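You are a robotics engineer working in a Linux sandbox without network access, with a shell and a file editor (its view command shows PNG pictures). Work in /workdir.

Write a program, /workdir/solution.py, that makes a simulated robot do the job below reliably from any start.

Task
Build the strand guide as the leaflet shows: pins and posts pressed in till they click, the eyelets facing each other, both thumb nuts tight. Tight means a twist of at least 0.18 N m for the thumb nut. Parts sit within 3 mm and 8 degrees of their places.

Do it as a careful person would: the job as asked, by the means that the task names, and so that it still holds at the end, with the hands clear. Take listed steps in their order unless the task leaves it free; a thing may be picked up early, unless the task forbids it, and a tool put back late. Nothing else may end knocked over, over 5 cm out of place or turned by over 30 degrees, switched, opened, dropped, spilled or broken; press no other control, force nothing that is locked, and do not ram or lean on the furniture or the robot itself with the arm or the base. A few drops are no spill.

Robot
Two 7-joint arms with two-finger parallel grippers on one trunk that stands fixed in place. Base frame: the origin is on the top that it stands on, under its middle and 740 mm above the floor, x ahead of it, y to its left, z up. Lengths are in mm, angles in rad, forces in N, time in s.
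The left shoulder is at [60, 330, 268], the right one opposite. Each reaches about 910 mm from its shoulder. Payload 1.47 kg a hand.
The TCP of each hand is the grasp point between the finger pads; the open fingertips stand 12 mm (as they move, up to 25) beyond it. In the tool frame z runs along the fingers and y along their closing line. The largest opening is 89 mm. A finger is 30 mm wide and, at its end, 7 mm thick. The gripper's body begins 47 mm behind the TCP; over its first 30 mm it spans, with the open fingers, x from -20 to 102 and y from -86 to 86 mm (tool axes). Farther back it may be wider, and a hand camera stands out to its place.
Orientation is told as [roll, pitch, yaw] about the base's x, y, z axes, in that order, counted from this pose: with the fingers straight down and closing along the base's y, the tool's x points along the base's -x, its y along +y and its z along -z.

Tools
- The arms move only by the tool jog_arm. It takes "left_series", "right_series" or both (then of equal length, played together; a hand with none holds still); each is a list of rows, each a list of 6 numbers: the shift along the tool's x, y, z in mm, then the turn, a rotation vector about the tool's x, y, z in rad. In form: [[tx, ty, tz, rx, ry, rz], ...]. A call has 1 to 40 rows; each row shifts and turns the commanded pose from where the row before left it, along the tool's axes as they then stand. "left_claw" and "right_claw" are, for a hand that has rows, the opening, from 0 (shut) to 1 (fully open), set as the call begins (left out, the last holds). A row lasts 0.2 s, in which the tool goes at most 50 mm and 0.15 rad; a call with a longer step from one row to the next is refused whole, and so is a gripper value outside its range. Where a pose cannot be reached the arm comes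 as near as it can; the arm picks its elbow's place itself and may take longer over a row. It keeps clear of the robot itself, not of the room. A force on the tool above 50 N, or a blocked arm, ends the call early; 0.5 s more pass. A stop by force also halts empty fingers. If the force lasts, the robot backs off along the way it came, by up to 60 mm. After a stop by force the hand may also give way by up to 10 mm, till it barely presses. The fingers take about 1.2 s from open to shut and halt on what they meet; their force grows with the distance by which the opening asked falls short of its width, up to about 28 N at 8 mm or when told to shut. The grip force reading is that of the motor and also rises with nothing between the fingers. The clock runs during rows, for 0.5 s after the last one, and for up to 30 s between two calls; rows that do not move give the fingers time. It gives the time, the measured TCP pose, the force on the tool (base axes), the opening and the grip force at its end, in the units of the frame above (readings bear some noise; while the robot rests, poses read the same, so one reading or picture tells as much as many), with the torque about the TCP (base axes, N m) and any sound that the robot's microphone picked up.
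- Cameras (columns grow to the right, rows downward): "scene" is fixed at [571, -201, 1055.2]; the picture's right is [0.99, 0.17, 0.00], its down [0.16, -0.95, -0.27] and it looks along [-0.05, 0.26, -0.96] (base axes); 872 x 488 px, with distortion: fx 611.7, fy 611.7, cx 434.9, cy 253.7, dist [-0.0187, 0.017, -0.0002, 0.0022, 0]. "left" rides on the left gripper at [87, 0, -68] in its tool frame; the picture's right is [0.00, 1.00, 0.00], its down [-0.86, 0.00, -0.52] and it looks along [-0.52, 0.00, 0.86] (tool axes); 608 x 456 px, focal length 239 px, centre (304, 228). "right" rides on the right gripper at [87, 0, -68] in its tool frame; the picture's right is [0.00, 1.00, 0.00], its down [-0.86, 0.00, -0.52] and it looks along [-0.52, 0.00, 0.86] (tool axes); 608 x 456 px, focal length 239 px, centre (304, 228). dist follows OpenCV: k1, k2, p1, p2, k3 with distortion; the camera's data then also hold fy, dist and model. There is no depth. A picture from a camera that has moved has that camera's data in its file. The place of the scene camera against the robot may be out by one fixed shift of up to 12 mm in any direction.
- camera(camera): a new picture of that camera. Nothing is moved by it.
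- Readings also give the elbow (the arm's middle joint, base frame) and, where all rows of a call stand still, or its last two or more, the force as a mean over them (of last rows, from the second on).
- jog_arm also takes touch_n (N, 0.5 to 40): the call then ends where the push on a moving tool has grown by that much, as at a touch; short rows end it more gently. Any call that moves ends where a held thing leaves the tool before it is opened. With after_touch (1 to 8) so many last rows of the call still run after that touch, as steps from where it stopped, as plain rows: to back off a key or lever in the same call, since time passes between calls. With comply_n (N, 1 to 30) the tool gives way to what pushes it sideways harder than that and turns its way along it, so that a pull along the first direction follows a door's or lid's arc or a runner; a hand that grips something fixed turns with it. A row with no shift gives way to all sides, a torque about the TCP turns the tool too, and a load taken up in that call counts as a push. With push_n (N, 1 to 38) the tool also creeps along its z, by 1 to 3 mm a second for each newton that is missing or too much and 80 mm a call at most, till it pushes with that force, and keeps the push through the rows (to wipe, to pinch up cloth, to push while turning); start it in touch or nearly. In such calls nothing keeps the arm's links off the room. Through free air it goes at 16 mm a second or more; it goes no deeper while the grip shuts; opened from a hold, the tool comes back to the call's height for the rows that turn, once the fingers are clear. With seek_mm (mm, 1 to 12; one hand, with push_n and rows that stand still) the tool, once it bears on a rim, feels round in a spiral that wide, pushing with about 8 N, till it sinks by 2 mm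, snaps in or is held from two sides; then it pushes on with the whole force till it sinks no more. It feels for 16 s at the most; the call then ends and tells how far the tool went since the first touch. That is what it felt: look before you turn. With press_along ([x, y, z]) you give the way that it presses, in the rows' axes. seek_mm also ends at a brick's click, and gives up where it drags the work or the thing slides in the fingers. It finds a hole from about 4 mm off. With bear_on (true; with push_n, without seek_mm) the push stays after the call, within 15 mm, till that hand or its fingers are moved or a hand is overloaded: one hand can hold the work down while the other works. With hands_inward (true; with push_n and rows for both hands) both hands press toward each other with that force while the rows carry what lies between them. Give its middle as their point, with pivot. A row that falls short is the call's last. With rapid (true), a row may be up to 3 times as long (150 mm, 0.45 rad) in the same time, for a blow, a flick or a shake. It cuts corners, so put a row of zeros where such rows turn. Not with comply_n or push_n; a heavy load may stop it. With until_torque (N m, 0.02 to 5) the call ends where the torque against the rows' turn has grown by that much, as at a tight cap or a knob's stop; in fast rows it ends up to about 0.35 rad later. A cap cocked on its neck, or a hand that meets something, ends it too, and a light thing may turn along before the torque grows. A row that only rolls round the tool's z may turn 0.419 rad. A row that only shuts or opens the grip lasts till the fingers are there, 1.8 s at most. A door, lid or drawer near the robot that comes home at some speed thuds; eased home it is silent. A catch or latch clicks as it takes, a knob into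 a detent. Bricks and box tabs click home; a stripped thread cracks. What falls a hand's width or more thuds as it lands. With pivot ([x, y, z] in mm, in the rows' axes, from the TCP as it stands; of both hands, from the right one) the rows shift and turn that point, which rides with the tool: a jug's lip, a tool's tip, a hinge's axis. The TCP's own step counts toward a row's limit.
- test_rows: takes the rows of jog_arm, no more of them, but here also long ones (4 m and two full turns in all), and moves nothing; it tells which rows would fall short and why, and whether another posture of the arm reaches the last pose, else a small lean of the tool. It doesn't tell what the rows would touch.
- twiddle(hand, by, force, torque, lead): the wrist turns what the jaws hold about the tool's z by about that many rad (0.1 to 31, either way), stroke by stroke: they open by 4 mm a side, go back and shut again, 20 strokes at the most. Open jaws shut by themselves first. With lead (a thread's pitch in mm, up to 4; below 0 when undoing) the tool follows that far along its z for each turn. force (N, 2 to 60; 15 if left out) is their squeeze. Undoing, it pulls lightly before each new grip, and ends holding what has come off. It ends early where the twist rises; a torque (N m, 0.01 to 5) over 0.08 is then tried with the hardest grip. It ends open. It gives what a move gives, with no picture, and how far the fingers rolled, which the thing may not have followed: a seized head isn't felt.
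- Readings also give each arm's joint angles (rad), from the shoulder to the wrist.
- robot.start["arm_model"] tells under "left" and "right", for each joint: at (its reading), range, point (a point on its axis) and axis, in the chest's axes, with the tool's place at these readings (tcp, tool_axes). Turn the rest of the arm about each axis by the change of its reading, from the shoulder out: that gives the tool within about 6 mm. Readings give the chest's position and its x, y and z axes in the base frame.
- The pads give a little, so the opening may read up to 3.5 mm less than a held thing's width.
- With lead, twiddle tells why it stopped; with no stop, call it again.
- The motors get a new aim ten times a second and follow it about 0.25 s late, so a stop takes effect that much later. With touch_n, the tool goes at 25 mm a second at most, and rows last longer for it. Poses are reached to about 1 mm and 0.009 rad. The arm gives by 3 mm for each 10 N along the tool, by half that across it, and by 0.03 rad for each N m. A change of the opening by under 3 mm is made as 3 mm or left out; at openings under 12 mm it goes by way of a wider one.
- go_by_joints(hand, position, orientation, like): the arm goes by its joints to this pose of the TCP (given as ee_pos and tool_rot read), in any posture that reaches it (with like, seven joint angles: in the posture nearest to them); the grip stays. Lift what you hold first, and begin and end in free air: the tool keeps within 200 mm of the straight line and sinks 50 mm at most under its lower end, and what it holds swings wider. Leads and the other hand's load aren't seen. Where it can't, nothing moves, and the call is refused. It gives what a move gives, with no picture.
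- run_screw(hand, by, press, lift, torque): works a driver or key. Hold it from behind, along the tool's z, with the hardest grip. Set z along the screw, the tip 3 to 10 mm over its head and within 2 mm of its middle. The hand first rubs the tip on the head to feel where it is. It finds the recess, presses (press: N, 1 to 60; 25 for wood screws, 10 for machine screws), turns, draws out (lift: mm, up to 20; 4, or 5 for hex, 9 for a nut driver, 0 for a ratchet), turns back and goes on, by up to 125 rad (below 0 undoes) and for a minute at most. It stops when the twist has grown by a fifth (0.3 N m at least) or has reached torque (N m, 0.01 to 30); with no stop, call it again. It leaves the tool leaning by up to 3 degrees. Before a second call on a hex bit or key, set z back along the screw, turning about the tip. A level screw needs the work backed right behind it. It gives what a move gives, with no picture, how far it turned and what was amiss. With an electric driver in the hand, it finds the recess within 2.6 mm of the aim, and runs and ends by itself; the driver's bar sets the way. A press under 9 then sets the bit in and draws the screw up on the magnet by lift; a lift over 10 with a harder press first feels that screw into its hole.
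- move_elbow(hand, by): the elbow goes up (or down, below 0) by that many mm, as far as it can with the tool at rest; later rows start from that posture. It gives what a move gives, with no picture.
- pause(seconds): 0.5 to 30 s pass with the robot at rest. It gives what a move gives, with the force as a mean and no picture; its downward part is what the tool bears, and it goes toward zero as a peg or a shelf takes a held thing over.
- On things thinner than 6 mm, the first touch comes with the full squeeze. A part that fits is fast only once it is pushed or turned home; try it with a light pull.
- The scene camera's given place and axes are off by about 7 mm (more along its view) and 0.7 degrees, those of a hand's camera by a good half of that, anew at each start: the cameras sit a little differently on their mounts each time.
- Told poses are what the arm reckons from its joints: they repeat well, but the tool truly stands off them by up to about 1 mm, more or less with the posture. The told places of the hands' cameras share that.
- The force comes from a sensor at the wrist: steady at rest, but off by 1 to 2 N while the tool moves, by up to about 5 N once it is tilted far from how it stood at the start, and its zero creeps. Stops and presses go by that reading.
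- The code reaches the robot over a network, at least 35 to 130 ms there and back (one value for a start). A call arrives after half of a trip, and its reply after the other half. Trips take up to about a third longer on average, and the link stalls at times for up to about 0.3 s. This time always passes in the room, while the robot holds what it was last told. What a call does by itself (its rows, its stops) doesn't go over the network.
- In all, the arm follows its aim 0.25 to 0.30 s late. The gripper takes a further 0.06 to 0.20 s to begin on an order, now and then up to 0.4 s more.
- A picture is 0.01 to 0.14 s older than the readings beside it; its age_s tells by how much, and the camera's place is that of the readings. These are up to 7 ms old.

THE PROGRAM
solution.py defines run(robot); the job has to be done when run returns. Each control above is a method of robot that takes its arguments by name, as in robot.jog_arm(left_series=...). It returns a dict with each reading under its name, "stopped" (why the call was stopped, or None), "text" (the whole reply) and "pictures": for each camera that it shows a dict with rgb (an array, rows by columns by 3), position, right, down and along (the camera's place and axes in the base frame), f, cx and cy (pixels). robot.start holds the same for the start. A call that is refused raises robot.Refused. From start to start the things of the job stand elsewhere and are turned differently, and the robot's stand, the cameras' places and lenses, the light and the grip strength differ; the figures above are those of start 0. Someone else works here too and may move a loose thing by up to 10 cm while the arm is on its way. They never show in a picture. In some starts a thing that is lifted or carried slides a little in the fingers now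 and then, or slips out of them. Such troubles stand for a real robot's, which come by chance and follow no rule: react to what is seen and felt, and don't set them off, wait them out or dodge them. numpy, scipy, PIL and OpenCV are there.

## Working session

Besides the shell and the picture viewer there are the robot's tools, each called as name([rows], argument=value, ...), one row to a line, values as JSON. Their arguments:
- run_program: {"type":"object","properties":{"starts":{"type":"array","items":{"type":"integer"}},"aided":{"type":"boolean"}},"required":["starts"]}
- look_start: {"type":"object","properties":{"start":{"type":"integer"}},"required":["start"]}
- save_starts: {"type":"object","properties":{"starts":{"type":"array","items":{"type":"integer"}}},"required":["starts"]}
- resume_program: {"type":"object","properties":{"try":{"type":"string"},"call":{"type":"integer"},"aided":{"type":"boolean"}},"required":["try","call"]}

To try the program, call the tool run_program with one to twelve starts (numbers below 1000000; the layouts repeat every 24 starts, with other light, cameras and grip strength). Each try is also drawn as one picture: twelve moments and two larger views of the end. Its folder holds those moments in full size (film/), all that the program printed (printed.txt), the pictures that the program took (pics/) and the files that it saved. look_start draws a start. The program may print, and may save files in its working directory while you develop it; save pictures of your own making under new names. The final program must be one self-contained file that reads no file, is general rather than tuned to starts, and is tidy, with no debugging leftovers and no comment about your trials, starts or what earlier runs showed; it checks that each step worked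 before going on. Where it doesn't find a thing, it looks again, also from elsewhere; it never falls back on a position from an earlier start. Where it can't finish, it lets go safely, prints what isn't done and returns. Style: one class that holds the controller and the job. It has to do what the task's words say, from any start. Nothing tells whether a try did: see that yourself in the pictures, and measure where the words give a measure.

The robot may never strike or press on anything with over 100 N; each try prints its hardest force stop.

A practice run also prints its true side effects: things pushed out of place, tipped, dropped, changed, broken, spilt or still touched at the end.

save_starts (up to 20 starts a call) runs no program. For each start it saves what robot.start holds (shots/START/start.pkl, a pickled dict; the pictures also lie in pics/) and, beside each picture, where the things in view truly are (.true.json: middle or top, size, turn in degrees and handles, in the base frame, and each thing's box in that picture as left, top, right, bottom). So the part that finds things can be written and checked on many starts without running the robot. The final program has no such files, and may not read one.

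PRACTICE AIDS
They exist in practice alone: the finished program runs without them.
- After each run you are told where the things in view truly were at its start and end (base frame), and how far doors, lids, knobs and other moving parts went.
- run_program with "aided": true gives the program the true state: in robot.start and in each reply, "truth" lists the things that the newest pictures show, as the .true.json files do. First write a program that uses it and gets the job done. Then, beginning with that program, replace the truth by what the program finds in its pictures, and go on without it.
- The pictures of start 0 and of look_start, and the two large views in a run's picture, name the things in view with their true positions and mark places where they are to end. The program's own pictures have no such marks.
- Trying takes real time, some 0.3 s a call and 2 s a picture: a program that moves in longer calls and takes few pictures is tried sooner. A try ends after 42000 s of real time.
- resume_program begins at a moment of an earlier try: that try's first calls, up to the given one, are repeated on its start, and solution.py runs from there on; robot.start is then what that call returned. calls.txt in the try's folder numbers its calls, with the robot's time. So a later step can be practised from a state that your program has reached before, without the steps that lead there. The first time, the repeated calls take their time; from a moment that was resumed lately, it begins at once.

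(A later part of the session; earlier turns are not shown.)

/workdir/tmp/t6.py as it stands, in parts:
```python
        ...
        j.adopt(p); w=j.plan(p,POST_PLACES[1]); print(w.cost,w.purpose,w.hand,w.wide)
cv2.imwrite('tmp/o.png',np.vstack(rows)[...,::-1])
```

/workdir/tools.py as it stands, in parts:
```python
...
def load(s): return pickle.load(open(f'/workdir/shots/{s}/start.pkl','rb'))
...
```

run_program(starts=[259,260,261])

```text
start 259: the program ran to its end; ended at 1076 s after 576 calls; force stops 0; side effects: none; picture: runs/047_start259/film.png
truly, at the start (base frame, mm): strand guide base middle [433.0, 105.0, 29.0], turned 87.0 degrees; grooved roller middle [590.0, -300.0, 11.0], turned 80.0 degrees; grooved roller middle [603.0, -221.0, 11.0], turned 80.0 degrees; grooved roller middle [617.0, -142.0, 11.0], turned 80.0 degrees; grooved roller middle [523.0, -248.0, 11.0], turned 80.0 degrees; grooved roller middle [536.0, -169.0, 11.0], turned 80.0 degrees; spacer sleeve middle [601.0, 386.0, 15.0], turned 97.0 degrees; spacer sleeve middle [594.0, 450.0, 15.0], turned 97.0 degrees; roller guard middle [446.0, 399.0, 33.0], turned 97.0 degrees; axle pin middle [424.0, -293.0, 25.0], turned 80.0 degrees; axle pin middle [432.0, -243.0, 25.0], turned 80.0 degrees; axle pin middle [441.0, -194.0, 25.0], turned 80.0 degrees; axle pin middle [449.0, -145.0, 25.0], turned 80.0 degrees; axle pin middle [457.0, -95.0, 25.0], turned 80.0 degrees; eyelet post middle [537.0, 375.0, 22.0], turned 97.0 degrees; thumb nut middle [599.0, 322.0, 12.0], turned 97.0 degrees
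truly, at the end (base frame, mm): strand guide base middle [432.0, 104.0, 29.0], turned 87.0 degrees; grooved roller middle [446.0, 43.0, 31.0], turned -153.0 degrees; grooved roller middle [449.0, 103.0, 32.0], turned 7.0 degrees; grooved roller middle [414.0, 75.0, 31.0], turned -143.0 degrees; grooved roller middle [452.0, 163.0, 31.0], turned -123.0 degrees; grooved roller middle [418.0, 134.0, 31.0], turned -163.0 degrees; spacer sleeve middle [404.0, 180.0, 29.0], turned 134.0 degrees; spacer sleeve middle [397.0, 30.0, 29.0], turned -155.0 degrees; roller guard middle [430.0, 103.0, 52.0], turned 87.0 degrees; axle pin middle [446.0, 43.0, 28.0], turned 176.0 degrees; axle pin middle [449.0, 103.0, 29.0], turned -153.0 degrees; axle pin middle [452.0, 163.0, 28.0], turned 158.0 degrees; axle pin middle [414.0, 74.0, 28.0], turned -82.0 degrees; axle pin middle [417.0, 134.0, 28.0], turned -123.0 degrees; eyelet post middle [437.0, 209.0, 25.0], turned 88.0 degrees; thumb nut middle [404.0, 180.0, 53.0], turned 160.0 degrees
The strand guide is built.

start 260: the program ran to its end; ended at 1063 s after 564 calls; force stops 0; side effects: none; picture: runs/047_start260/film.png
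truly, at the start (base frame, mm): strand guide base middle [444.0, 119.0, 29.0], turned 54.0 degrees; grooved roller middle [252.0, -269.0, 11.0], turned 37.0 degrees; grooved roller middle [317.0, -221.0, 11.0], turned 37.0 degrees; grooved roller middle [381.0, -173.0, 11.0], turned 37.0 degrees; grooved roller middle [240.0, -185.0, 11.0], turned 37.0 degrees; grooved roller middle [304.0, -137.0, 11.0], turned 37.0 degrees; spacer sleeve middle [768.0, 189.0, 15.0], turned 38.0 degrees; spacer sleeve middle [819.0, 228.0, 15.0], turned 38.0 degrees; roller guard middle [700.0, 329.0, 33.0], turned 38.0 degrees; axle pin middle [138.0, -149.0, 25.0], turned 37.0 degrees; axle pin middle [178.0, -119.0, 25.0], turned 37.0 degrees; axle pin middle [218.0, -89.0, 25.0], turned 37.0 degrees; axle pin middle [258.0, -59.0, 25.0], turned 37.0 degrees; axle pin middle [298.0, -29.0, 25.0], turned 37.0 degrees; eyelet post middle [726.0, 238.0, 22.0], turned 38.0 degrees; thumb nut middle [712.0, 158.0, 12.0], turned 38.0 degrees
truly, at the end (base frame, mm): strand guide base middle [441.0, 124.0, 29.0], turned 53.0 degrees; grooved roller middle [418.0, 66.0, 31.0], turned -30.0 degrees; grooved roller middle [491.0, 162.0, 32.0], turned 70.0 degrees; grooved roller middle [410.0, 110.0, 31.0], turned 110.0 degrees; grooved roller middle [454.0, 114.0, 31.0], turned 142.0 degrees; grooved roller middle [446.0, 158.0, 31.0], turned 71.0 degrees; spacer sleeve middle [461.0, 203.0, 29.0], turned -69.0 degrees; spacer sleeve middle [370.0, 83.0, 29.0], turned -49.0 degrees; roller guard middle [440.0, 125.0, 52.0], turned 53.0 degrees; axle pin middle [418.0, 66.0, 28.0], turned -179.0 degrees; axle pin middle [455.0, 114.0, 28.0], turned -61.0 degrees; axle pin middle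 [491.0, 162.0, 29.0], turned 11.0 degrees; axle pin middle [410.0, 110.0, 28.0], turned 89.0 degrees; axle pin middle [446.0, 158.0, 28.0], turned 160.0 degrees; eyelet post middle [505.0, 209.0, 25.0], turned -127.0 degrees; thumb nut middle [461.0, 203.0, 53.0], turned 176.0 degrees
The strand guide is built.

start 261: the program ran to its end; ended at 1192 s after 631 calls; force stops 0; side effects: none; picture: runs/047_start261/film.png
truly, at the start (base frame, mm): strand guide base middle [366.0, 107.0, 29.0], turned 62.0 degrees; grooved roller middle [212.0, -267.0, 11.0], turned 48.0 degrees; grooved roller middle [265.0, -207.0, 11.0], turned 48.0 degrees; grooved roller middle [319.0, -148.0, 11.0], turned 48.0 degrees; grooved roller middle [183.0, -187.0, 11.0], turned 48.0 degrees; grooved roller middle [236.0, -127.0, 11.0], turned 48.0 degrees; spacer sleeve middle [691.0, 169.0, 15.0], turned 37.0 degrees; spacer sleeve middle [743.0, 207.0, 15.0], turned 37.0 degrees; roller guard middle [625.0, 311.0, 33.0], turned 37.0 degrees; axle pin middle [76.0, -171.0, 25.0], turned 48.0 degrees; axle pin middle [109.0, -134.0, 25.0], turned 48.0 degrees; axle pin middle [143.0, -97.0, 25.0], turned 48.0 degrees; axle pin middle [176.0, -60.0, 25.0], turned 48.0 degrees; axle pin middle [209.0, -22.0, 25.0], turned 48.0 degrees; eyelet post middle [650.0, 219.0, 22.0], turned 37.0 degrees; thumb nut middle [635.0, 139.0, 12.0], turned 37.0 degrees
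truly, at the end (base frame, mm): strand guide base middle [364.0, 109.0, 29.0], turned 61.0 degrees; grooved roller middle [350.0, 49.0, 31.0], turned 109.0 degrees; grooved roller middle [407.0, 154.0, 31.0], turned 69.0 degrees; grooved roller middle [364.0, 143.0, 32.0], turned 177.0 degrees; grooved roller middle [378.0, 101.0, 32.0], turned -173.0 degrees; grooved roller middle [335.0, 90.0, 31.0], turned 40.0 degrees; spacer sleeve middle [373.0, 190.0, 29.0], turned 147.0 degrees; spacer sleeve middle [300.0, 59.0, 29.0], turned -64.0 degrees; roller guard middle [362.0, 110.0, 52.0], turned 61.0 degrees; axle pin middle [350.0, 49.0, 28.0], turned -16.0 degrees; axle pin middle [379.0, 101.0, 29.0], turned -51.0 degrees; axle pin middle [407.0, 154.0, 28.0], turned -50.0 degrees; axle pin middle [335.0, 91.0, 28.0], turned 119.0 degrees; axle pin middle [364.0, 143.0, 29.0], turned 140.0 degrees; eyelet post middle [415.0, 202.0, 25.0], turned -120.0 degrees; thumb nut middle [372.0, 190.0, 53.0], turned 135.0 degrees
Setback: the roller has left the fingers.
The strand guide is built.
```

```bash
cd /workdir; python3 - <<'EOF'
import cv2,numpy as np,glob,json
runs=sorted(glob.glob('runs/04[567]_start2[56]?'))
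T=[];S=[]
for r in runs:
    P=sorted(glob.glob(r+'/pics/*.png'),key=lambda f:int(f.split('/')[-1].split('_')[0]))
    im=cv2.imread(P[-1])[0:400,104:504].copy(); cv2.putText(im,r[-3:],(5,25),0,0.8,(0,255,255),2); T.append(im)
    f=sorted(glob.glob(r+'/film/11_*'))[0]; s=cv2.imread(f)
    hsv=cv2.cvtColor(s,cv2.COLOR_BGR2HSV)
    S.append(s)
cv2.imwrite('tmp/o.png',np.vstack([np.hstack(T[:5]),np.hstack(T[5:])]))
print(S[0].shape)
cv2.imwrite('tmp/o2.png',np.vstack([np.hstack([cv2.resize(s,None,fx=400/s.shape[1],fy=400/s.shape[1]) for s in S[i:i+5]]) for i in (0,5)]))
EOF
```

```text
(400, 640, 3)
```

View /workdir/tmp/o.png

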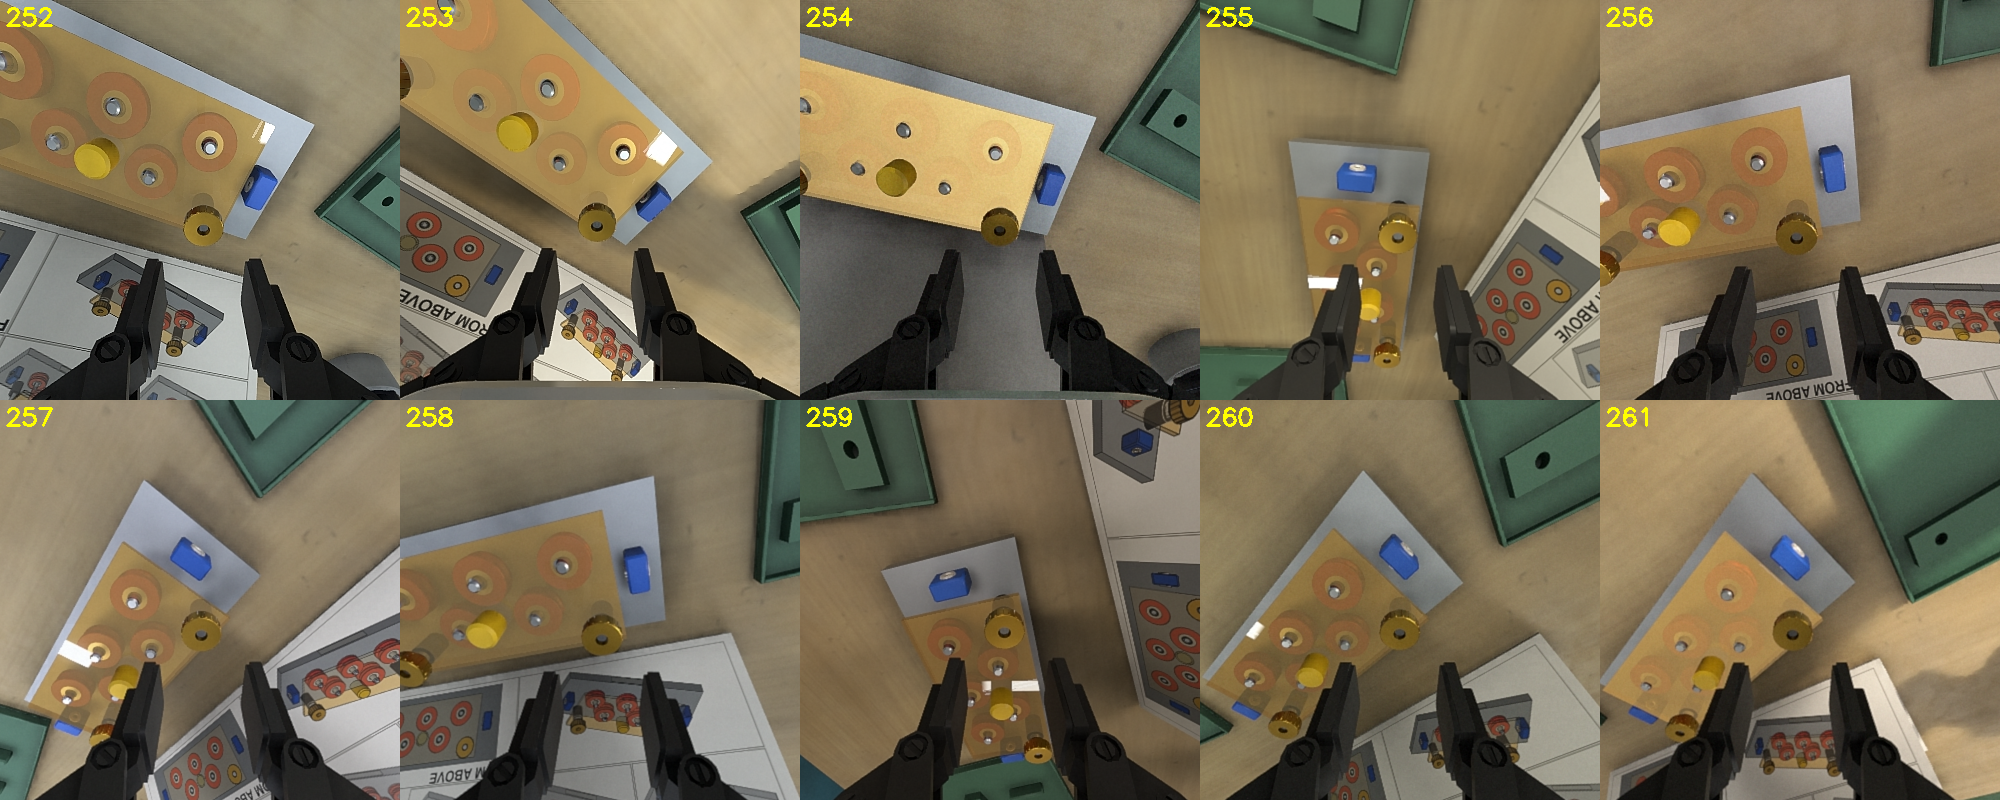

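View /workdir/tmp/o2.png

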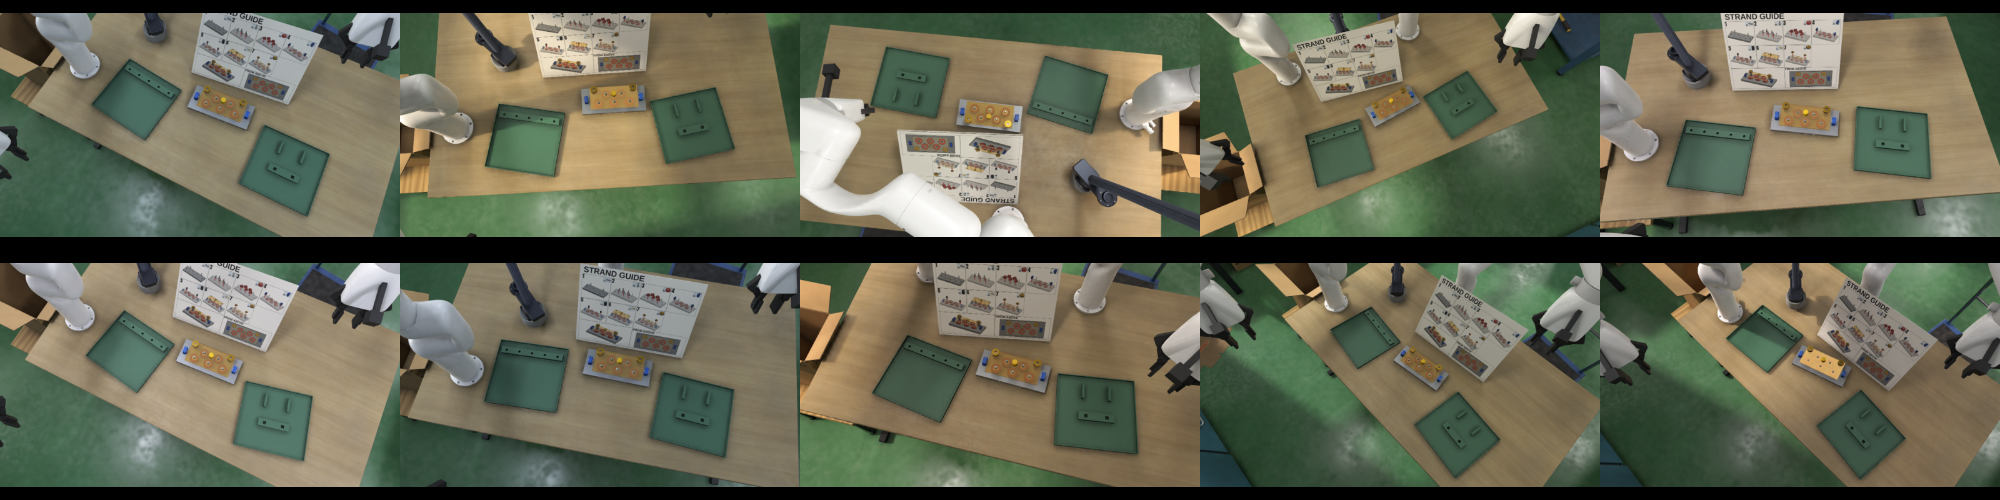

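```bash
cd /workdir; python3 - <<'EOF'
import numpy as np,cv2,glob
D={
252:("428 153 49","401 97 31;440 142 31;395 141 32;479 188 31;435 186 31","452 230 29;354 117 29","427 155 52 49","401 97 28;440 142 28;479 187 28;396 141 29;435 186 28","497 233 25 -131","453 230 53"),
253:("445 164 45","414 110 31;457 152 31;412 154 31;499 195 31;455 196 31","475 240 29;370 133 29","444 166 52 45","414 109 28;457 152 28;499 195 28;412 154 28;454 197 28","519 239 25 -135","475 239 53"),
254:("421 124 44","389 70 31;432 112 31;387 115 31;475 153 32;431 157 31","453 199 29;344 95 29","419 125 52 44","389 70 28;432 112 28;475 153 29;388 115 28;431 157 28","497 197 25 -135","453 199 53"),
255:("428 92 97","451 34 31;444 94 31;414 60 31;437 154 31;407 120 31","388 162 29;404 13 29","425 92 52 96","451 34 28;444 94 28;415 60 28","415 197 25 -84;440 -14 25 95","387 163 53;404 14 53"),
256:("453 136 35","413 88 31;463 123 31;419 133 31;512 157 31;469 167 31","497 205 29;373 120 29","452 138 52 35","413 89 28;463 123 28;512 157 28;419 133 28;469 167 28","541 197 25 -146","497 205 53"),
257:("431 129 48","404 74 31;443 118 31;399 118 31;484 163 31;439 162 31","458 207 29;357 95 29","430 131 52 48","403 73 28;443 118 28;483 163 28;399 118 28;439 162 28","502 208 25 48","457 206 53"),
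258:("375 150 44","343 97 31;430 180 31;385 183 31;386 138 31;342 141 31","407 225 29;299 121 29","375 151 52 44","343 96 28;387 138 28;430 179 28;342 141 28;385 182 28","452 223 25 -136","407 225 53"),
259:("432 104 87","446 43 31;449 103 32;414 75 31;452 163 31;418 134 31","404 180 29;397 30 29","430 103 52 87","446 43 28;449 103 29;452 163 28;414 74 28;417 134 28","437 209 25 88","404 180 53"),
260:("441 124 53","418 66 31;491 162 32;410 110 31;454 114 31;446 158 31","461 203 29;370 83 29","440 125 52 53","418 66 28;455 114 28;491 162 29;410 110 28;446 158 28","505 209 25 -127","461 203 53"),
261:("364 109 61","350 49 31;407 154 31;364 143 32;378 101 32;335 90 31","373 190 29;300 59 29","362 110 52 61","350 49 28;379 101 29;407 154 28;335 91 28;364 143 29","415 202 25 -120","372 190 53")}
PIN=[(30,16.5),(-30,16.5),(60,-16.5),(0,-16.5),(-60,-16.5)];ST=[(75,32),(-75,32)]
N=[(PIN,31),(ST,29),([(0,2)],52),(PIN,28),([(106,0),(-106,0)],25),(ST,53)]
for k,v in D.items():
    x,y,a=map(float,v[0].split()); c,s=np.cos(np.radians(a)),np.sin(np.radians(a)); w=t=0
    for txt,(pl,z) in zip(v[1:],N):
        for it in txt.split(';'):
            q=list(map(float,it.split())); l=np.array([c*(q[0]-x)+s*(q[1]-y),-s*(q[0]-x)+c*(q[1]-y),q[2]])
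            w=max(w,min(np.linalg.norm(l-(*p,z)) for p in pl))
            if len(q)>3: t=max(t,abs((q[3]-a+90)%180-90))
    print(k,'worst %.1f mm, %.0f deg'%(w,t))
P=sorted(glob.glob('runs/045_start252/pics/*.png'),key=lambda f:int(f.split('/')[-1].split('_')[0]))
ims=[cv2.resize(cv2.imread(p),None,fx=.62,fy=.62) for p in P[-25:]]
cv2.imwrite('tmp/o.png',np.vstack([np.hstack(ims[i:i+5]) for i in range(0,25,5)]))
EOF
cmp solution.py runs/047_start261/solution.py && echo "solution.py is the tested file"; grep -nE "open\(|pickle|truth|imwrite|TODO|^class " solution.py
```

```text
252 worst 1.3 mm, 0 deg
253 worst 1.0 mm, 0 deg
254 worst 1.4 mm, 1 deg
255 worst 1.5 mm, 2 deg
256 worst 1.2 mm, 1 deg
257 worst 1.1 mm, 0 deg
258 worst 1.5 mm, 0 deg
259 worst 1.2 mm, 1 deg
260 worst 1.2 mm, 0 deg
261 worst 1.2 mm, 1 deg
solution.py is the tested file
135:class Trouble(Exception):
837:class StrandGuide:
```

View /workdir/tmp/o.png

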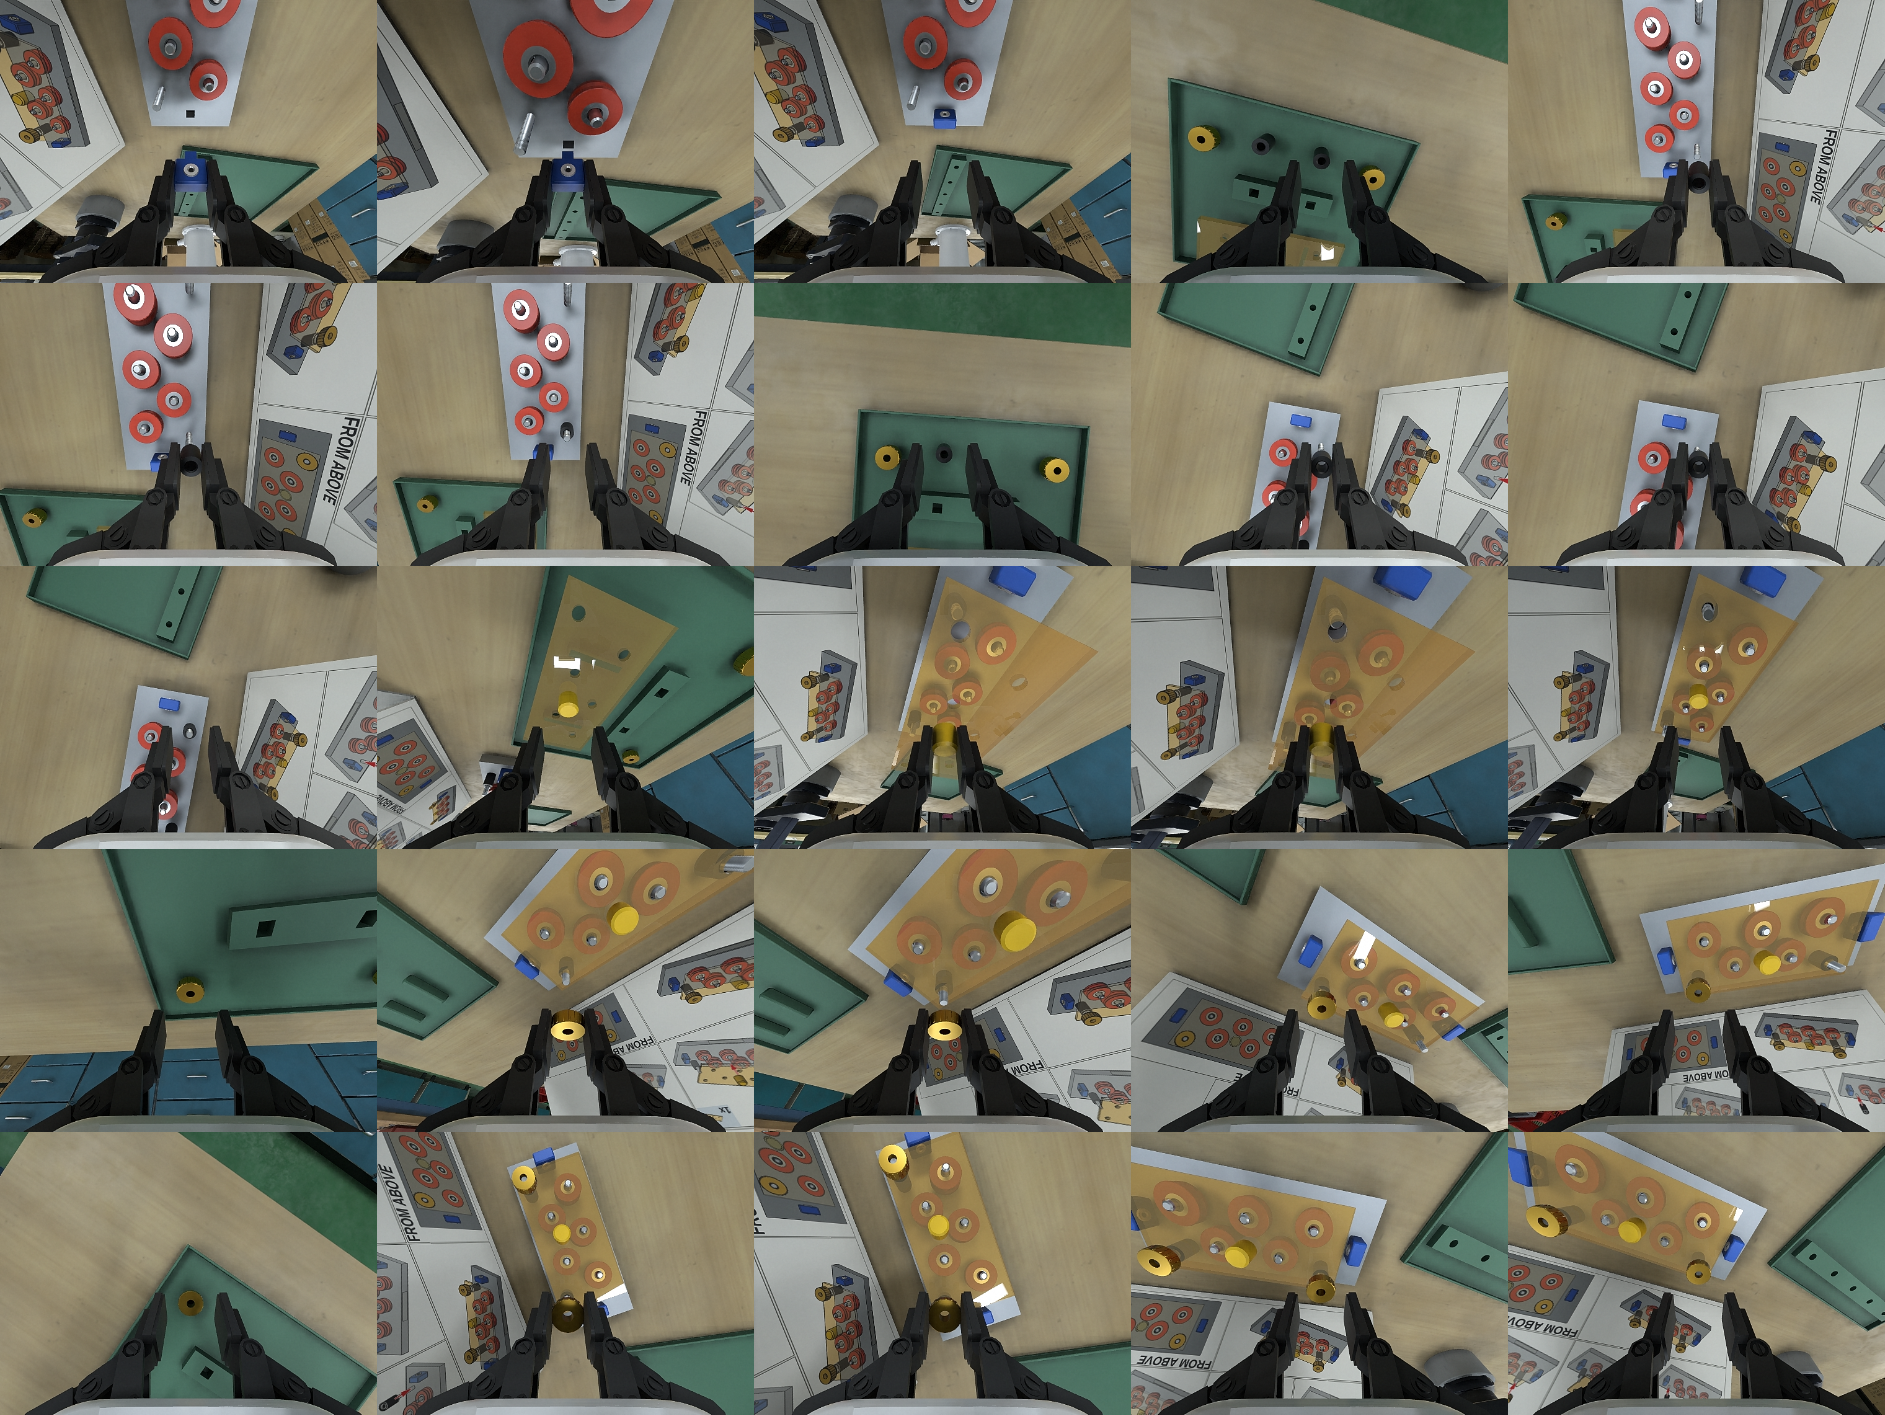

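```bash
cd /workdir; python3 - <<'EOF'
import numpy as np,cv2,glob,json
# the second post of tries 257 and 260, from the most inner and the most outer camera places
out=[]
for r,(x,y,a) in (('runs/046_start257',(431,129,48)),('runs/047_start260',(441,124,53)),('runs/045_start255',(428,92,97))):
  P=sorted(glob.glob(r+'/pics/*.png'),key=lambda f:int(f.split('/')[-1].split('_')[0]))[-22:]
  row=[]
  for side in (-1,1):
    d=side*np.array([np.cos(np.radians(a)),np.sin(np.radians(a)),0]); p=np.array([x,y,31])+106*d; C=[]
    for f in P:
        j=json.load(open(f[:-4]+'.json')); v=p-np.array(j['position']); z=v@j['along']
        u=np.array([j['cx']+j['f']*(v@j['right'])/z,j['cy']+j['f']*(v@j['down'])/z])
        if z>0 and 40<u[0]<568 and 40<u[1]<270 and np.linalg.norm(v)<300:
            im=cv2.imread(f)[int(u[1])-36:int(u[1])+36,int(u[0])-36:int(u[0])+36]
            if ((im[...,0].astype(int)-im[...,2])>60).sum()>150: C.append((v@d/np.linalg.norm(v),im))
    C.sort(key=lambda c:c[0])
    for s,im in (C[0],C[-1]):
        im=cv2.resize(im,(288,288),interpolation=cv2.INTER_CUBIC); cv2.putText(im,'%s post%+d %s %.2f'%(r[-3:],side,'inner' if s>0 else 'outer',abs(s)),(4,20),0,.55,(0,255,255),2); row.append(im)
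  out.append(np.hstack(row))
cv2.imwrite('tmp/o.png',np.vstack(out))
EOF
```

```text
(no output)
```

View /workdir/tmp/o.png

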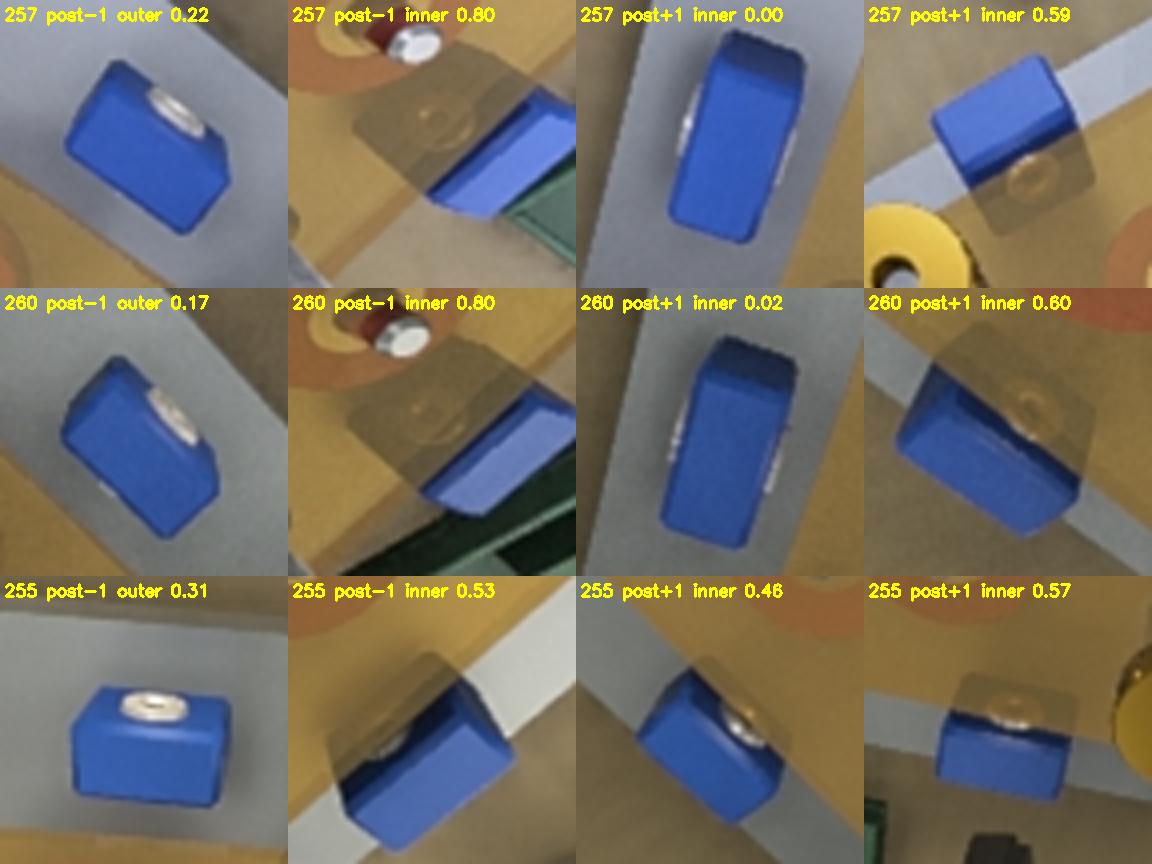

